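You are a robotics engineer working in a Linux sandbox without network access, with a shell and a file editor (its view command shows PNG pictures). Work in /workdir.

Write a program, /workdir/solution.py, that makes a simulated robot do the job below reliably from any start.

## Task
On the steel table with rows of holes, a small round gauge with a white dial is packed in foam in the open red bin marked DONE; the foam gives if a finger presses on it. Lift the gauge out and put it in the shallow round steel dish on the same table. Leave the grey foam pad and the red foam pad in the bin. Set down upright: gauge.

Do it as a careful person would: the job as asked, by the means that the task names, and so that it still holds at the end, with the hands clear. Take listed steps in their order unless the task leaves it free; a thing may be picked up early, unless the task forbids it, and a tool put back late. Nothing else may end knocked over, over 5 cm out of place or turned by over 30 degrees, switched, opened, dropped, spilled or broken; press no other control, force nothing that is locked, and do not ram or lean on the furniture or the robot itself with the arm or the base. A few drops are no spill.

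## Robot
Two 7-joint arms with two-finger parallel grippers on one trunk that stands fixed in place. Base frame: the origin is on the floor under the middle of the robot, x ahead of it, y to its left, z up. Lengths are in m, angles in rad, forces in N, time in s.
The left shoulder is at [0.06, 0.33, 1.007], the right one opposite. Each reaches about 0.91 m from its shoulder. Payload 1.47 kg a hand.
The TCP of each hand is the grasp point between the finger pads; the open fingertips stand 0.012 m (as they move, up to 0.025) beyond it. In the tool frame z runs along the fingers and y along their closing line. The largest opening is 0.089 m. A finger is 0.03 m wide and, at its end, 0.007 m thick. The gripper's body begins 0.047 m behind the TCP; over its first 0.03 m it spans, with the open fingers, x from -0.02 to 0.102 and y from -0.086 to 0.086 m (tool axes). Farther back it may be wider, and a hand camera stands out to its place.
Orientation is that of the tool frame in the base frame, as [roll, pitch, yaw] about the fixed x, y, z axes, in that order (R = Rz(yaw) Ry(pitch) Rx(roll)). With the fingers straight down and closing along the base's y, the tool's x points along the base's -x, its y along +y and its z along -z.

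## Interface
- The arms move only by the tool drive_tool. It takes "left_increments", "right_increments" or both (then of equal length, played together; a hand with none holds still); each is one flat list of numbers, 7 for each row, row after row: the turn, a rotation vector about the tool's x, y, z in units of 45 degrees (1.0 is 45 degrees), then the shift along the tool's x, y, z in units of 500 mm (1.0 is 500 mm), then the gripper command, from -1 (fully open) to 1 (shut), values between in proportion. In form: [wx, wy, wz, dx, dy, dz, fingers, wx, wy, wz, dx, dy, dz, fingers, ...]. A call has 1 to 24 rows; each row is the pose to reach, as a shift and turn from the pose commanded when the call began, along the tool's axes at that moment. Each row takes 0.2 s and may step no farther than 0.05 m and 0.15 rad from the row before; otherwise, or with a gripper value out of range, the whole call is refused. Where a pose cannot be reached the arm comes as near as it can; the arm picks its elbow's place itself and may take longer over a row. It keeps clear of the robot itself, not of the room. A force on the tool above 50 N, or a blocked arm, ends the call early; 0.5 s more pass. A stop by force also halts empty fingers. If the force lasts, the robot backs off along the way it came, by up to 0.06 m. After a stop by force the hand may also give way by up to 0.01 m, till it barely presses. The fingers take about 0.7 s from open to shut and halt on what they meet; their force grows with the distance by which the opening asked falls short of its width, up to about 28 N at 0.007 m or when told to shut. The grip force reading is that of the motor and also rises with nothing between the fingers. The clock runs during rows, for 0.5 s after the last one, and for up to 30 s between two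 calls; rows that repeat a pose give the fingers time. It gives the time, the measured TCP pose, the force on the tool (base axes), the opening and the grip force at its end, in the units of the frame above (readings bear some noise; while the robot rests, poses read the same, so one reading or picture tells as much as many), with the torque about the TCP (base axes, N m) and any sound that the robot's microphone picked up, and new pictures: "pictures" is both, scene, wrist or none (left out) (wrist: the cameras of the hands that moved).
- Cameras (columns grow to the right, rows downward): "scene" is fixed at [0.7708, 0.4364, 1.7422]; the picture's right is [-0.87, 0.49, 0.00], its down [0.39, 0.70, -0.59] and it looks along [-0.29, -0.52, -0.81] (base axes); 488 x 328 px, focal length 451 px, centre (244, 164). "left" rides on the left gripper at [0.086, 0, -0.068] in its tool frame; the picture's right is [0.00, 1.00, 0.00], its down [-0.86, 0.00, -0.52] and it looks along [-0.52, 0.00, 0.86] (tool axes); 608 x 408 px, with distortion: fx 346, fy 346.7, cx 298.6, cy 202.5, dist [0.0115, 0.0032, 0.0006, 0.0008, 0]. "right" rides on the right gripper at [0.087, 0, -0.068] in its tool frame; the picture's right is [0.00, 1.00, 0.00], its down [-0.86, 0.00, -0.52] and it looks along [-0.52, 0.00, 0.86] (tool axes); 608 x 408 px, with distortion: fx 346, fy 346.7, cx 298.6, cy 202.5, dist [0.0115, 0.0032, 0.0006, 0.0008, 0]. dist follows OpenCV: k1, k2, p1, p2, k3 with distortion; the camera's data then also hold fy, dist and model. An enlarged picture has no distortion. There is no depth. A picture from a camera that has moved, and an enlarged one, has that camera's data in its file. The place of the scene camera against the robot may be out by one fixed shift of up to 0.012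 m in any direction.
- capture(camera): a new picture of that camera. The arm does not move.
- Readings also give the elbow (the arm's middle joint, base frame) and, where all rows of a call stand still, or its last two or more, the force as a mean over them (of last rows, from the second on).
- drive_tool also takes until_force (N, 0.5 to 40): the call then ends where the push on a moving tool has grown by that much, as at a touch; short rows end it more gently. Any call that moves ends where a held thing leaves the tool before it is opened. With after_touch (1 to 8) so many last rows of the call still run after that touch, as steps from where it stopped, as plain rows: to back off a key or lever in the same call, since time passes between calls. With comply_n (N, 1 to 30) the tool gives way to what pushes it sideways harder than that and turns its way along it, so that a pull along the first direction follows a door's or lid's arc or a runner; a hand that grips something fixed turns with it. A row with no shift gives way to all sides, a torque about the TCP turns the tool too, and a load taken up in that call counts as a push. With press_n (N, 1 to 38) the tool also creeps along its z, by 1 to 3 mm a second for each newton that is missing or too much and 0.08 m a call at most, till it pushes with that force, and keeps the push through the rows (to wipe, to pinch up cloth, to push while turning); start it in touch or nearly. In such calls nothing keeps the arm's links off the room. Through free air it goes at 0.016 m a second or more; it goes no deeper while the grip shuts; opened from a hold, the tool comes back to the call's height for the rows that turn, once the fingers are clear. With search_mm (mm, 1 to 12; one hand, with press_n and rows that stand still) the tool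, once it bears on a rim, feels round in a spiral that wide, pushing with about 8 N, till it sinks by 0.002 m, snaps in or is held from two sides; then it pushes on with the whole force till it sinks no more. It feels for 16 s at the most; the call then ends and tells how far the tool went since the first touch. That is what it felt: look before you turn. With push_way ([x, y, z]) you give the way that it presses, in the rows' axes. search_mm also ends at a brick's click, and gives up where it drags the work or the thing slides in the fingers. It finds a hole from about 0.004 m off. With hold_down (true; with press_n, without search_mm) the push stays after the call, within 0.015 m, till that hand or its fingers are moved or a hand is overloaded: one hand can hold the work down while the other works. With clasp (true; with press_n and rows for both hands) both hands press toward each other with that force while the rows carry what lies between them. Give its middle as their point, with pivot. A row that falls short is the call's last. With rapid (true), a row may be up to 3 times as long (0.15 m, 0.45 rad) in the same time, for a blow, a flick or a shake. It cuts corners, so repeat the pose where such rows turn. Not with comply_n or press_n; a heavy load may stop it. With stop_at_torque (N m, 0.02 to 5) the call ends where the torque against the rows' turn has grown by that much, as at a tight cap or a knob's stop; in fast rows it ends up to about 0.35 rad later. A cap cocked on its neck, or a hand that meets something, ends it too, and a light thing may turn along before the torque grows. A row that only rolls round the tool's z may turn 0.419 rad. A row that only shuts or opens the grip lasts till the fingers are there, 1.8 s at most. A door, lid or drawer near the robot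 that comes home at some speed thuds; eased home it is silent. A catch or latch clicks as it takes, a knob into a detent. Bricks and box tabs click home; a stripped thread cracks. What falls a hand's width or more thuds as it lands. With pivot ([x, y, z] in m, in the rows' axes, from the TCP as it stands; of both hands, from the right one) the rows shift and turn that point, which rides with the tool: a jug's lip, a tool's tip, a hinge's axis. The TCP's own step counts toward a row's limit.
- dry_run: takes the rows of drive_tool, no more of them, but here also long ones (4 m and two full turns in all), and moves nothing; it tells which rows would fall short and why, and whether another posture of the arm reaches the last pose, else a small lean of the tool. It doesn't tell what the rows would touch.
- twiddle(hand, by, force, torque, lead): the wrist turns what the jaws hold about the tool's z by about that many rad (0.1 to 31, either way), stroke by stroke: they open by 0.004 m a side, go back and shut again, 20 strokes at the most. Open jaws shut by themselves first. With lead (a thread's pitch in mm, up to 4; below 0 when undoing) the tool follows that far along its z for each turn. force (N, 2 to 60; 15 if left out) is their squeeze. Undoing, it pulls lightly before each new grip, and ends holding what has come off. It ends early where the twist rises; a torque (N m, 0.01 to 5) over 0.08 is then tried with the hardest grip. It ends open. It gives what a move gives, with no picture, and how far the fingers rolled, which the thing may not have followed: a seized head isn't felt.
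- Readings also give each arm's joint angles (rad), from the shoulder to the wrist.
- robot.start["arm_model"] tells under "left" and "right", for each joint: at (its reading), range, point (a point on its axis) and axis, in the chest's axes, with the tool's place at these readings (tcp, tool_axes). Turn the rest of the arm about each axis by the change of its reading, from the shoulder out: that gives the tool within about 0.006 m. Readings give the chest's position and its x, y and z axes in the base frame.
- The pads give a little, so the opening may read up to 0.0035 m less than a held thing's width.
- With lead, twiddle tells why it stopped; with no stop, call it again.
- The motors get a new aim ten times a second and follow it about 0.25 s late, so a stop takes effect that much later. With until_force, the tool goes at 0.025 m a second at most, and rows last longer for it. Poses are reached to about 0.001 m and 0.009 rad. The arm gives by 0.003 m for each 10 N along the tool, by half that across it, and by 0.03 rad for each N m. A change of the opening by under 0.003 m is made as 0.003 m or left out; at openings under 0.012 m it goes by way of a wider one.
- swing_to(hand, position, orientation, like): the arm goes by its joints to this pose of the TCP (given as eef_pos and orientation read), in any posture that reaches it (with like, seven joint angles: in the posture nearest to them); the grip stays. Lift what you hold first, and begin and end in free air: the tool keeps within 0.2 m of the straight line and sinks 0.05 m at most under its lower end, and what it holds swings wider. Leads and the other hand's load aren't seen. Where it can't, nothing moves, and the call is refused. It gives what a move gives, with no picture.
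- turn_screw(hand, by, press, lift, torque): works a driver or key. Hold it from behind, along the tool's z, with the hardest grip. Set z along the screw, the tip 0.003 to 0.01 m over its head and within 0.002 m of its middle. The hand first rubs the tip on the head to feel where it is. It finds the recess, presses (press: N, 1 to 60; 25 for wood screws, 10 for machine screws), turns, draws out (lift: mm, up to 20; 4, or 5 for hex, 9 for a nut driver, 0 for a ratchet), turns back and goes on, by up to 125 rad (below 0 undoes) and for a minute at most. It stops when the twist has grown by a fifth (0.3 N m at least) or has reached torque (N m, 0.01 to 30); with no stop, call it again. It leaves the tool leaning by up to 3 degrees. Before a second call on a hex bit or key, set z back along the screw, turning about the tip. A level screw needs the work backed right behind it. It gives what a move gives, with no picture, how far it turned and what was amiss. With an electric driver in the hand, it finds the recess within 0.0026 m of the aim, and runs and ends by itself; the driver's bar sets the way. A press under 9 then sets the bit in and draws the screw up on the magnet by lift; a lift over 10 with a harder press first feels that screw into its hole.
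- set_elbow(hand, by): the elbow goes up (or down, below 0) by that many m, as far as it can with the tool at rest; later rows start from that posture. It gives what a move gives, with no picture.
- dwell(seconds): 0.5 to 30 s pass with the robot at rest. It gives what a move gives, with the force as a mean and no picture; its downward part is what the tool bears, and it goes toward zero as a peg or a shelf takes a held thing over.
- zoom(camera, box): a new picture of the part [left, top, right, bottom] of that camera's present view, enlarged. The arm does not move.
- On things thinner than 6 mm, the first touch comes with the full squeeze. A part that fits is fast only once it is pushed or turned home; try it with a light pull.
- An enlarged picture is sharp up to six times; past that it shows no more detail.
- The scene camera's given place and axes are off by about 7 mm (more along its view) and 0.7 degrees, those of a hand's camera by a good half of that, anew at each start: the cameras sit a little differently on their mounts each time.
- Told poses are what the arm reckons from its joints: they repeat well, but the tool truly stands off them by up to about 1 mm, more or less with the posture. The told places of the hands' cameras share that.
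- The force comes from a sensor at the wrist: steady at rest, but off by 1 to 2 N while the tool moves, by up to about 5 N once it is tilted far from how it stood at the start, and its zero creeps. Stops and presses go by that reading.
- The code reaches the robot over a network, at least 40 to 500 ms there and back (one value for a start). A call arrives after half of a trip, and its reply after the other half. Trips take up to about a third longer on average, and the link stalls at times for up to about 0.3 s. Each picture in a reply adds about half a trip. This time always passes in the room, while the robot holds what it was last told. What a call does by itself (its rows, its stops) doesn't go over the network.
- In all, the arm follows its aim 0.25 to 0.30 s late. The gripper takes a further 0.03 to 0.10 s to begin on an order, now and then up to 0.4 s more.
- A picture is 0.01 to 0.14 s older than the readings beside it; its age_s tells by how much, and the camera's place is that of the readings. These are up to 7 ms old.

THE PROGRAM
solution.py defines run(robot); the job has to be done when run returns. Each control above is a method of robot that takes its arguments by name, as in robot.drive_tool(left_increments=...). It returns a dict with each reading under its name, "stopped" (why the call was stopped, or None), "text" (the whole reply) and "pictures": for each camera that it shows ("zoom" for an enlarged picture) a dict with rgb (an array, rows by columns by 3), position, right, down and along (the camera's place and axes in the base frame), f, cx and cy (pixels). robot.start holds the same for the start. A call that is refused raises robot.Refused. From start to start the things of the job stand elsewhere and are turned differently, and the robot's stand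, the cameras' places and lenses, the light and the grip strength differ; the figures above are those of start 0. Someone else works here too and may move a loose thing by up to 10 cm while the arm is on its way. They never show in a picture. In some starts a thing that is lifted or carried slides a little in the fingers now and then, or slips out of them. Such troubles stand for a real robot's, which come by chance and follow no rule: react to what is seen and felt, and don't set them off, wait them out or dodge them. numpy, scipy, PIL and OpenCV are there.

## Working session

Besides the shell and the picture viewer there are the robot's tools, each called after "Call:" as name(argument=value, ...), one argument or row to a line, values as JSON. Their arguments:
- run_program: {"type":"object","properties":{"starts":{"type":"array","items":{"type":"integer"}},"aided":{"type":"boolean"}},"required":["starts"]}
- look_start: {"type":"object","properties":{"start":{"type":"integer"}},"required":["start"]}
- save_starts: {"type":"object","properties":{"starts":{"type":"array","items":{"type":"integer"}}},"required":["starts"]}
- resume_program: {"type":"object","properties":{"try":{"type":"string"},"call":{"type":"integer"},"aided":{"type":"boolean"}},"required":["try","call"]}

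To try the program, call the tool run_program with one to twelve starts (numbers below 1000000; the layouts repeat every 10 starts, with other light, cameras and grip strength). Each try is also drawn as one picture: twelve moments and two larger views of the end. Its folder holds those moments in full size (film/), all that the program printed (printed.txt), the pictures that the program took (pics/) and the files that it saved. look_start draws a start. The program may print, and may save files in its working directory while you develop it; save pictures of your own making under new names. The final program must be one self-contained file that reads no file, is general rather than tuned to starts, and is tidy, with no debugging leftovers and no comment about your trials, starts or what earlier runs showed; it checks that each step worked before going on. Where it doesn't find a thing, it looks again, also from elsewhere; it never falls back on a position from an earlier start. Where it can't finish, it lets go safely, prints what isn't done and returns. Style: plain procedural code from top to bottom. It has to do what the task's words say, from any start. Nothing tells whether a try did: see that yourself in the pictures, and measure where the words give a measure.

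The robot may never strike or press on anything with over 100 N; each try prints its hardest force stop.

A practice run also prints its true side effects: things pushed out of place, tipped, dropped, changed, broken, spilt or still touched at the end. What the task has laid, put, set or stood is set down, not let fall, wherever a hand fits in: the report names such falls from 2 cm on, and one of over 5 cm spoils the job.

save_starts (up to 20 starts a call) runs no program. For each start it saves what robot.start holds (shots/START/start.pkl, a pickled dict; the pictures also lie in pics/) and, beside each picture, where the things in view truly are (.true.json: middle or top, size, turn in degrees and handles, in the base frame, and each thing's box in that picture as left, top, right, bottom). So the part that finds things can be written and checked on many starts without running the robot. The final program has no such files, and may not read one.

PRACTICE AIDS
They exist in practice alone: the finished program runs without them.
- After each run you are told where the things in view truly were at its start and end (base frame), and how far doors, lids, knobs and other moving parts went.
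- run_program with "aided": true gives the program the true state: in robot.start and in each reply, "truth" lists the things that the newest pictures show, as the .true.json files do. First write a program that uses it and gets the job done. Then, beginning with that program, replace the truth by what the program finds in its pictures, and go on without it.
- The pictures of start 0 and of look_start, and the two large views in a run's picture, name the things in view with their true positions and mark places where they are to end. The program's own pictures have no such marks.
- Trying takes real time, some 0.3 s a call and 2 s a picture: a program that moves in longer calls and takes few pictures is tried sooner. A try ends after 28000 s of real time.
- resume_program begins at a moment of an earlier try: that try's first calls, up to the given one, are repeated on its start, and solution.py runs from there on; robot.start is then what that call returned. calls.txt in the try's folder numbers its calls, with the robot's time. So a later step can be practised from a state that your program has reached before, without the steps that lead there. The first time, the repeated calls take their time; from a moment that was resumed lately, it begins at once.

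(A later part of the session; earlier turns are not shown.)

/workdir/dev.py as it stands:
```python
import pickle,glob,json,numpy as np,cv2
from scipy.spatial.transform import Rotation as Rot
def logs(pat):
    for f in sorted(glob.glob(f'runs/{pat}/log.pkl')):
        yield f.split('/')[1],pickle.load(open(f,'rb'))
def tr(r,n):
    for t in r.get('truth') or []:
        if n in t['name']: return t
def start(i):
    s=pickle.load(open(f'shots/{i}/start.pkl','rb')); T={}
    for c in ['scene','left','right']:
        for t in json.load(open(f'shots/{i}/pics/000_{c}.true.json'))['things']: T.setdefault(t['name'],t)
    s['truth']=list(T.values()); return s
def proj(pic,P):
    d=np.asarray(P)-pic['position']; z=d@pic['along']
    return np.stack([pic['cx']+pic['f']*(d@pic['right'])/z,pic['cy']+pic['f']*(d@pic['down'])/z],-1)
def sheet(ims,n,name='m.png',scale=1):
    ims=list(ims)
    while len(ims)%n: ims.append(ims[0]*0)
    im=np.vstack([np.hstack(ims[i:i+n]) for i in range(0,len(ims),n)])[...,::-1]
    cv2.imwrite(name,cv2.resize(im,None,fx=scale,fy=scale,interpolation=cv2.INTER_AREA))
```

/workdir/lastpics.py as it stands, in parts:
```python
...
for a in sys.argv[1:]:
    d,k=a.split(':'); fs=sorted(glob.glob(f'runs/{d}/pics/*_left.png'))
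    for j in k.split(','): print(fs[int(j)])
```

Call:
run_program(
  starts=[512,513,514,515,516,517,518,519,520,521,522,525],
)

```text
start 512: the program ran to its end; ended at 52 s after 16 calls; force stops 0; side effects: none; picture: runs/028_start512/film.png
truly, at the start (base frame, m): screw-in compression gauge middle [0.46, 0.106, 0.933], turned -45.0 degrees; magnetic parts dish middle [0.725, 0.106, 0.914], turned -95.0 degrees; foam applicator middle [0.496, 0.143, 0.922]; scouring pad middle [0.423, 0.07, 0.915]; finished parts bin middle [0.46, 0.106, 0.937], turned -45.0 degrees; plush toy middle [0.595, -0.296, 1.315], turned -20.0 degrees; red valve spring retainer middle [0.615, 0.304, 0.955], slid to -0.0 (shut 0.0, open 0.016); valve spring middle [0.615, 0.304, 0.917], turned -45.0 degrees
truly, at the end (base frame, m): screw-in compression gauge middle [0.726, 0.107, 0.957], turned -35.0 degrees; magnetic parts dish middle [0.725, 0.106, 0.914], turned -95.0 degrees; foam applicator middle [0.497, 0.142, 0.922]; scouring pad middle [0.423, 0.069, 0.915]; red valve spring retainer middle [0.615, 0.304, 0.955], slid to -0.0 (shut 0.0, open 0.016); valve spring middle [0.615, 0.304, 0.917], turned -45.0 degrees; finished parts bin middle [0.46, 0.106, 0.937], turned -45.0 degrees; plush toy middle [0.595, -0.296, 1.315], turned -20.0 degrees
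truly, parts that move: red valve spring retainer slides from 0 (shut) to 16 (open) mm: -0 at the start, -0 to -0 on the way, -0 at the end
The gauge stands upright in the dish.

start 513: the program ran to its end; ended at 52 s after 16 calls; force stops 0; side effects: none; picture: runs/028_start513/film.png
truly, at the start (base frame, m): screw-in compression gauge middle [0.495, 0.071, 0.933], turned -45.0 degrees; magnetic parts dish middle [0.712, 0.005, 0.914], turned -88.0 degrees; foam applicator middle [0.532, 0.108, 0.922]; scouring pad middle [0.458, 0.034, 0.915]; finished parts bin middle [0.495, 0.071, 0.937], turned -45.0 degrees; red valve spring retainer middle [0.65, 0.269, 0.955], slid to -0.0 (shut 0.0, open 0.016); valve spring middle [0.65, 0.269, 0.917], turned -45.0 degrees
truly, at the end (base frame, m): screw-in compression gauge middle [0.712, 0.004, 0.957], turned -37.0 degrees; magnetic parts dish middle [0.712, 0.005, 0.914], turned -88.0 degrees; foam applicator middle [0.533, 0.109, 0.922]; scouring pad middle [0.458, 0.034, 0.915]; finished parts bin middle [0.495, 0.071, 0.937], turned -45.0 degrees; red valve spring retainer middle [0.65, 0.269, 0.955], slid to -0.0 (shut 0.0, open 0.016); valve spring middle [0.65, 0.269, 0.917], turned -45.0 degrees
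truly, parts that move: red valve spring retainer slides from 0 (shut) to 16 (open) mm: -0 at the start, -0 to -0 on the way, -0 at the end
The gauge stands upright in the dish.

start 514: the program ran to its end; ended at 53 s after 16 calls; force stops 0; side effects: none; picture: runs/028_start514/film.png
truly, at the start (base frame, m): screw-in compression gauge middle [0.46, 0.106, 0.933], turned -45.0 degrees; magnetic parts dish middle [0.681, 0.054, 0.914], turned -8.0 degrees; foam applicator middle [0.496, 0.143, 0.922]; scouring pad middle [0.423, 0.069, 0.915]; finished parts bin middle [0.46, 0.106, 0.937], turned -45.0 degrees; red valve spring retainer middle [0.615, 0.304, 0.955], slid to -0.0 (shut 0.0, open 0.016); valve spring middle [0.615, 0.304, 0.917], turned -45.0 degrees
truly, at the end (base frame, m): screw-in compression gauge middle [0.679, 0.056, 0.957], turned -44.0 degrees; magnetic parts dish middle [0.681, 0.054, 0.914], turned -8.0 degrees; foam applicator middle [0.497, 0.143, 0.922]; scouring pad middle [0.423, 0.069, 0.915]; finished parts bin middle [0.46, 0.106, 0.937], turned -45.0 degrees; red valve spring retainer middle [0.615, 0.304, 0.955], slid to -0.0 (shut 0.0, open 0.016); valve spring middle [0.615, 0.304, 0.917], turned -45.0 degrees
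truly, parts that move: red valve spring retainer slides from 0 (shut) to 16 (open) mm: -0 at the start, -0 to -0 on the way, -0 at the end
The gauge stands upright in the dish.

start 515: the program ran to its end; ended at 49 s after 16 calls; force stops 0; side effects: none; picture: runs/028_start515/film.png
truly, at the start (base frame, m): screw-in compression gauge middle [0.424, 0.142, 0.933], turned -45.0 degrees; magnetic parts dish middle [0.52, 0.021, 0.914], turned 125.0 degrees; foam applicator middle [0.461, 0.178, 0.922]; scouring pad middle [0.387, 0.105, 0.915]; finished parts bin middle [0.424, 0.142, 0.937], turned -45.0 degrees; red valve spring retainer middle [0.58, 0.34, 0.955], slid to -0.0 (shut 0.0, open 0.016); valve spring middle [0.58, 0.34, 0.917], turned -45.0 degrees
truly, at the end (base frame, m): screw-in compression gauge middle [0.521, 0.022, 0.957], turned -56.0 degrees; magnetic parts dish middle [0.52, 0.021, 0.914], turned 125.0 degrees; foam applicator middle [0.462, 0.179, 0.922]; scouring pad middle [0.388, 0.105, 0.915]; finished parts bin middle [0.424, 0.142, 0.937], turned -45.0 degrees; red valve spring retainer middle [0.58, 0.34, 0.955], slid to -0.0 (shut 0.0, open 0.016); valve spring middle [0.58, 0.34, 0.917], turned -45.0 degrees
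truly, parts that move: red valve spring retainer slides from 0 (shut) to 16 (open) mm: -0 at the start, -0 to -0 on the way, -0 at the end
The gauge stands upright in the dish.

start 516: the program ran to its end; ended at 52 s after 16 calls; force stops 0; side effects: none; picture: runs/028_start516/film.png
truly, at the start (base frame, m): screw-in compression gauge middle [0.495, 0.071, 0.933], turned -45.0 degrees; magnetic parts dish middle [0.733, 0.028, 0.914], turned 26.0 degrees; foam applicator middle [0.532, 0.107, 0.922]; scouring pad middle [0.458, 0.034, 0.915]; finished parts bin middle [0.495, 0.071, 0.937], turned -45.0 degrees; red valve spring retainer middle [0.651, 0.269, 0.955], slid to -0.0 (shut 0.0, open 0.016); valve spring middle [0.651, 0.269, 0.917], turned -45.0 degrees
truly, at the end (base frame, m): screw-in compression gauge middle [0.733, 0.028, 0.957], turned -39.0 degrees; magnetic parts dish middle [0.733, 0.028, 0.914], turned 26.0 degrees; foam applicator middle [0.533, 0.107, 0.922]; scouring pad middle [0.458, 0.034, 0.915]; red valve spring retainer middle [0.651, 0.269, 0.955], slid to -0.0 (shut 0.0, open 0.016); finished parts bin middle [0.495, 0.071, 0.937], turned -45.0 degrees; valve spring middle [0.651, 0.269, 0.917], turned -45.0 degrees
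truly, parts that move: red valve spring retainer slides from 0 (shut) to 16 (open) mm: -0 at the start, -0 to -0 on the way, -0 at the end
The gauge stands upright in the dish.

start 517: the program ran to its end; ended at 67 s after 20 calls; force stops 0; side effects: none; picture: runs/028_start517/film.png
truly, at the start (base frame, m): screw-in compression gauge middle [0.495, 0.142, 0.933], turned -45.0 degrees; magnetic parts dish middle [0.707, 0.058, 0.914], turned 158.0 degrees; foam applicator middle [0.532, 0.178, 0.922]; scouring pad middle [0.458, 0.105, 0.915]; finished parts bin middle [0.495, 0.142, 0.937], turned -45.0 degrees; red valve spring retainer middle [0.65, 0.34, 0.955], slid to -0.0 (shut 0.0, open 0.016)
truly, at the end (base frame, m): screw-in compression gauge middle [0.704, 0.062, 0.957], turned -65.0 degrees; magnetic parts dish middle [0.707, 0.058, 0.914], turned 158.0 degrees; foam applicator middle [0.532, 0.178, 0.922]; scouring pad middle [0.458, 0.105, 0.915]; finished parts bin middle [0.495, 0.142, 0.937], turned -45.0 degrees; red valve spring retainer middle [0.65, 0.34, 0.955], slid to -0.0 (shut 0.0, open 0.016); valve spring middle [0.65, 0.34, 0.917], turned -45.0 degrees
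truly, parts that move: red valve spring retainer slides from 0 (shut) to 16 (open) mm: -0 at the start, -0 to -0 on the way, -0 at the end
The gauge stands upright in the dish.

start 518: the program ran to its end; ended at 50 s after 16 calls; force stops 0; side effects: none; picture: runs/028_start518/film.png
truly, at the start (base frame, m): screw-in compression gauge middle [0.46, 0.177, 0.933], turned -45.0 degrees; magnetic parts dish middle [0.68, 0.176, 0.914], turned -124.0 degrees; foam applicator middle [0.496, 0.214, 0.922]; scouring pad middle [0.423, 0.14, 0.915]; finished parts bin middle [0.46, 0.177, 0.937], turned -45.0 degrees; red valve spring retainer middle [0.615, 0.375, 0.955], slid to -0.0 (shut 0.0, open 0.016); valve spring middle [0.615, 0.375, 0.917], turned -45.0 degrees
truly, at the end (base frame, m): screw-in compression gauge middle [0.678, 0.177, 0.957], turned -35.0 degrees; magnetic parts dish middle [0.68, 0.176, 0.914], turned -124.0 degrees; foam applicator middle [0.496, 0.214, 0.922]; scouring pad middle [0.423, 0.14, 0.915]; red valve spring retainer middle [0.615, 0.375, 0.955], slid to -0.0 (shut 0.0, open 0.016); finished parts bin middle [0.46, 0.177, 0.937], turned -45.0 degrees; valve spring middle [0.615, 0.375, 0.917], turned -45.0 degrees
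truly, parts that move: red valve spring retainer slides from 0 (shut) to 16 (open) mm: -0 at the start, -0 to -0 on the way, -0 at the end
The gauge stands upright in the dish.

start 519: the program ran to its end; ended at 52 s after 16 calls; force stops 0; side effects: none; picture: runs/028_start519/film.png
truly, at the start (base frame, m): screw-in compression gauge middle [0.46, 0.106, 0.933], turned -45.0 degrees; magnetic parts dish middle [0.698, 0.2, 0.914], turned 120.0 degrees; foam applicator middle [0.496, 0.143, 0.922]; scouring pad middle [0.423, 0.07, 0.915]; finished parts bin middle [0.46, 0.106, 0.937], turned -45.0 degrees; plush toy middle [0.595, -0.296, 1.315], turned -20.0 degrees; red valve spring retainer middle [0.615, 0.304, 0.955], slid to -0.0 (shut 0.0, open 0.016); valve spring middle [0.615, 0.304, 0.917], turned -45.0 degrees
truly, at the end (base frame, m): screw-in compression gauge middle [0.695, 0.201, 0.957], turned -36.0 degrees; magnetic parts dish middle [0.698, 0.2, 0.914], turned 120.0 degrees; foam applicator middle [0.497, 0.143, 0.922]; scouring pad middle [0.423, 0.069, 0.915]; red valve spring retainer middle [0.615, 0.304, 0.955], slid to -0.0 (shut 0.0, open 0.016); valve spring middle [0.615, 0.304, 0.917], turned -45.0 degrees; finished parts bin middle [0.46, 0.106, 0.937], turned -45.0 degrees; plush toy middle [0.595, -0.296, 1.315], turned -20.0 degrees
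truly, parts that move: red valve spring retainer slides from 0 (shut) to 16 (open) mm: -0 at the start, -0 to -0 on the way, -0 at the end
The gauge stands upright in the dish.

start 520: the program ran to its end; ended at 55 s after 18 calls; force stops 0; side effects: none; picture: runs/028_start520/film.png
truly, at the start (base frame, m): screw-in compression gauge middle [0.53, 0.106, 0.933], turned -45.0 degrees; magnetic parts dish middle [0.744, 0.04, 0.914], turned -113.0 degrees; foam applicator middle [0.567, 0.143, 0.922]; scouring pad middle [0.494, 0.07, 0.915]; finished parts bin middle [0.53, 0.106, 0.937], turned -45.0 degrees; plush toy middle [0.666, -0.296, 1.315], turned -20.0 degrees; red valve spring retainer middle [0.686, 0.304, 0.955], slid to -0.0 (shut 0.0, open 0.016); valve spring middle [0.686, 0.304, 0.917], turned -45.0 degrees
truly, at the end (base frame, m): screw-in compression gauge middle [0.744, 0.038, 0.957], turned -45.0 degrees; magnetic parts dish middle [0.744, 0.04, 0.914], turned -113.0 degrees; foam applicator middle [0.568, 0.143, 0.922]; scouring pad middle [0.494, 0.07, 0.915]; finished parts bin middle [0.53, 0.106, 0.937], turned -45.0 degrees; red valve spring retainer middle [0.686, 0.304, 0.955], slid to -0.0 (shut 0.0, open 0.016); valve spring middle [0.686, 0.304, 0.917], turned -45.0 degrees; plush toy middle [0.666, -0.296, 1.315], turned -20.0 degrees
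truly, parts that move: red valve spring retainer slides from 0 (shut) to 16 (open) mm: -0 at the start, -0 to -0 on the way, -0 at the end
The gauge stands upright in the dish.

start 521: the program ran to its end; ended at 52 s after 16 calls; force stops 0; side effects: none; picture: runs/028_start521/film.png
truly, at the start (base frame, m): screw-in compression gauge middle [0.424, 0.142, 0.933], turned -45.0 degrees; magnetic parts dish middle [0.687, 0.143, 0.914], turned -131.0 degrees; foam applicator middle [0.461, 0.178, 0.922]; scouring pad middle [0.387, 0.105, 0.915]; finished parts bin middle [0.424, 0.142, 0.937], turned -45.0 degrees; red valve spring retainer middle [0.58, 0.34, 0.955], slid to -0.0 (shut 0.0, open 0.016); valve spring middle [0.58, 0.34, 0.917], turned -45.0 degrees
truly, at the end (base frame, m): screw-in compression gauge middle [0.685, 0.145, 0.957], turned -35.0 degrees; magnetic parts dish middle [0.687, 0.143, 0.914], turned -131.0 degrees; foam applicator middle [0.462, 0.179, 0.922]; scouring pad middle [0.387, 0.105, 0.915]; red valve spring retainer middle [0.58, 0.34, 0.955], slid to -0.0 (shut 0.0, open 0.016); valve spring middle [0.58, 0.34, 0.917], turned -45.0 degrees; finished parts bin middle [0.424, 0.141, 0.937], turned -45.0 degrees
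truly, parts that move: red valve spring retainer slides from 0 (shut) to 16 (open) mm: -0 at the start, -0 to -0 on the way, -0 at the end
The gauge stands upright in the dish.

start 522: the program ran to its end; ended at 92 s after 31 calls; force stops 0; side effects: none; picture: runs/028_start522/film.png
truly, at the start (base frame, m): screw-in compression gauge middle [0.46, 0.106, 0.933], turned -45.0 degrees; magnetic parts dish middle [0.725, 0.106, 0.914], turned -95.0 degrees; foam applicator middle [0.496, 0.143, 0.922]; scouring pad middle [0.423, 0.069, 0.915]; finished parts bin middle [0.46, 0.106, 0.937], turned -45.0 degrees; red valve spring retainer middle [0.615, 0.304, 0.955], slid to -0.0 (shut 0.0, open 0.016); valve spring middle [0.615, 0.304, 0.917], turned -45.0 degrees
truly, at the end (base frame, m): screw-in compression gauge middle [0.725, 0.105, 0.957], turned -38.0 degrees; magnetic parts dish middle [0.725, 0.106, 0.914], turned -95.0 degrees; foam applicator middle [0.496, 0.141, 0.922]; scouring pad middle [0.422, 0.068, 0.915]; red valve spring retainer middle [0.615, 0.304, 0.955], slid to -0.0 (shut 0.0, open 0.016); valve spring middle [0.615, 0.304, 0.917], turned -45.0 degrees; finished parts bin middle [0.459, 0.105, 0.937], turned -45.0 degrees
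truly, parts that move: red valve spring retainer slides from 0 (shut) to 16 (open) mm: -0 at the start, -0 to -0 on the way, -0 at the end
The gauge has slid to the fingertips; setting it back for a new grip.
The gauge stands upright in the dish.

start 525: the program ran to its end; ended at 57 s after 16 calls; force stops 0; side effects: none; picture: runs/028_start525/film.png
truly, at the start (base frame, m): screw-in compression gauge middle [0.424, 0.142, 0.933], turned -45.0 degrees; magnetic parts dish middle [0.52, 0.021, 0.914], turned 125.0 degrees; foam applicator middle [0.461, 0.178, 0.922]; scouring pad middle [0.387, 0.105, 0.915]; finished parts bin middle [0.424, 0.142, 0.937], turned -45.0 degrees; red valve spring retainer middle [0.58, 0.34, 0.955], slid to -0.0 (shut 0.0, open 0.016); valve spring middle [0.58, 0.34, 0.917], turned -45.0 degrees
truly, at the end (base frame, m): screw-in compression gauge middle [0.52, 0.019, 0.957], turned -56.0 degrees; magnetic parts dish middle [0.52, 0.021, 0.914], turned 125.0 degrees; foam applicator middle [0.462, 0.18, 0.922]; scouring pad middle [0.387, 0.105, 0.915]; finished parts bin middle [0.424, 0.142, 0.937], turned -45.0 degrees
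truly, parts that move: red valve spring retainer slides from 0 (shut) to 16 (open) mm: -0 at the start, -0 to -0 on the way, -0 at the end
The gauge stands upright in the dish.
```

```bash
cd /workdir && python - <<'E'
from dev import *
ims=[]
for d in sorted(glob.glob('runs/02[78]_start*')):
    f=sorted(glob.glob(f'{d}/pics/*_left.png'))[-1]
    im=cv2.imread(f)[...,::-1].copy(); cv2.putText(im,d[-3:],(5,40),0,1.4,(255,255,0),3); ims.append(im)
sheet(ims,6,scale=0.38)
E
md5sum solution.py runs/027_start400/solution.py runs/028_start525/solution.py; grep -n "^import\|^from\|open(" solution.py
```

```text
ef4ad2044a923931e92726a7bedf3b90  solution.py
ef4ad2044a923931e92726a7bedf3b90  runs/027_start400/solution.py
ef4ad2044a923931e92726a7bedf3b90  runs/028_start525/solution.py
7:import cv2
8:import numpy as np
9:from scipy import ndimage
10:from scipy.spatial import cKDTree
11:from scipy.spatial.transform import Rotation
```

View /workdir/m.png

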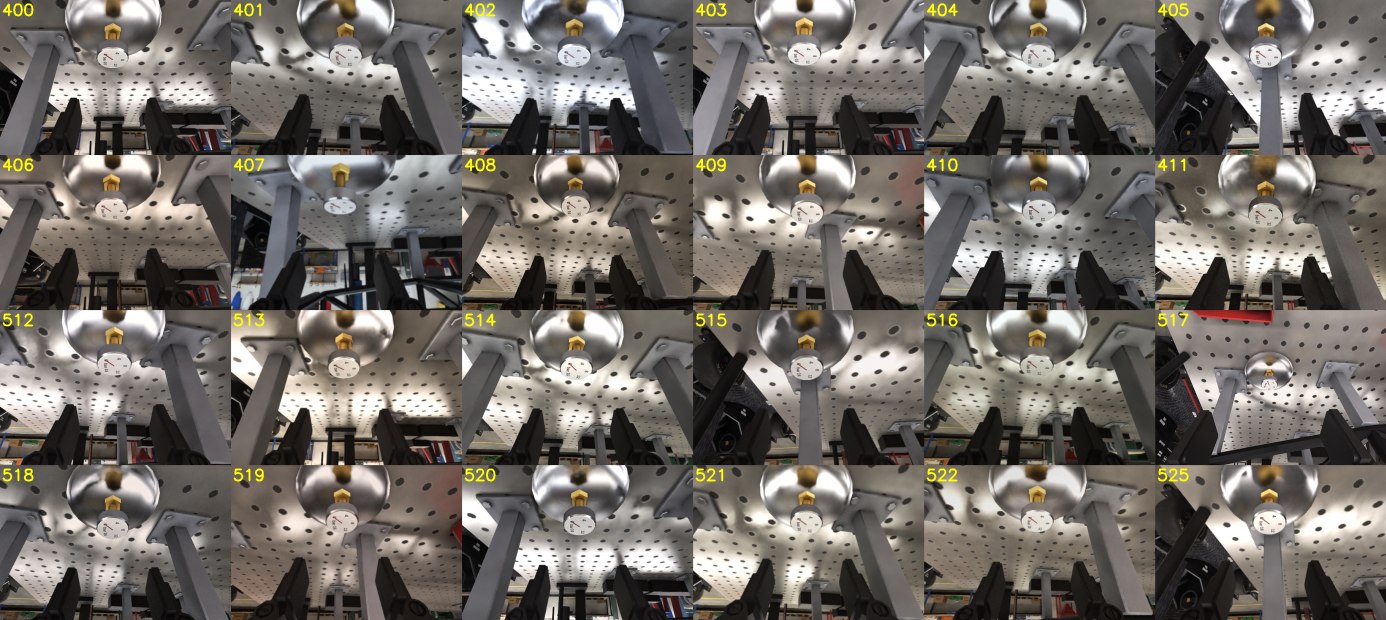

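View /workdir/runs/027_start404/film.png

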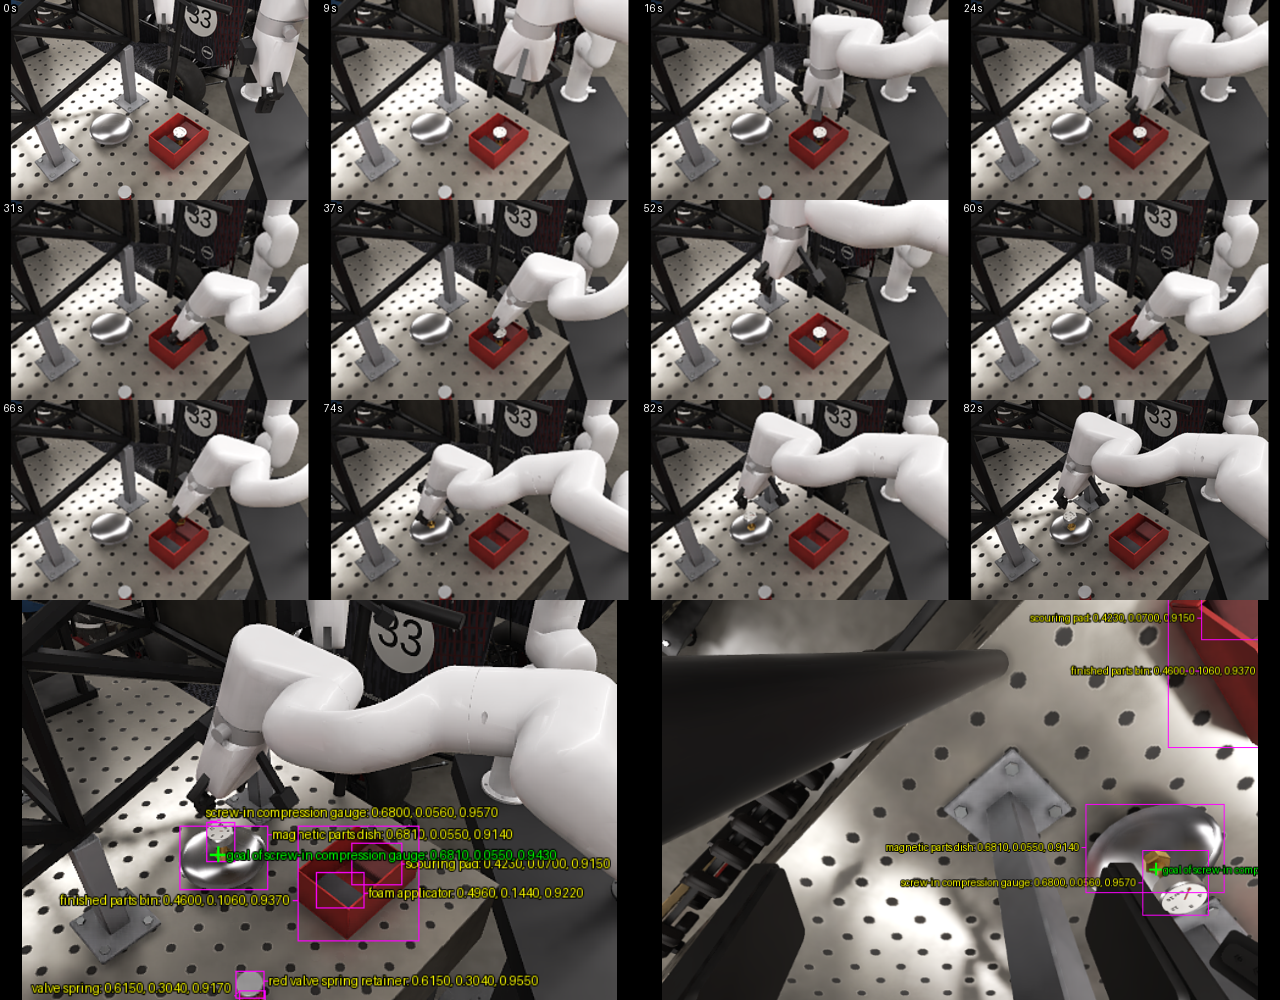

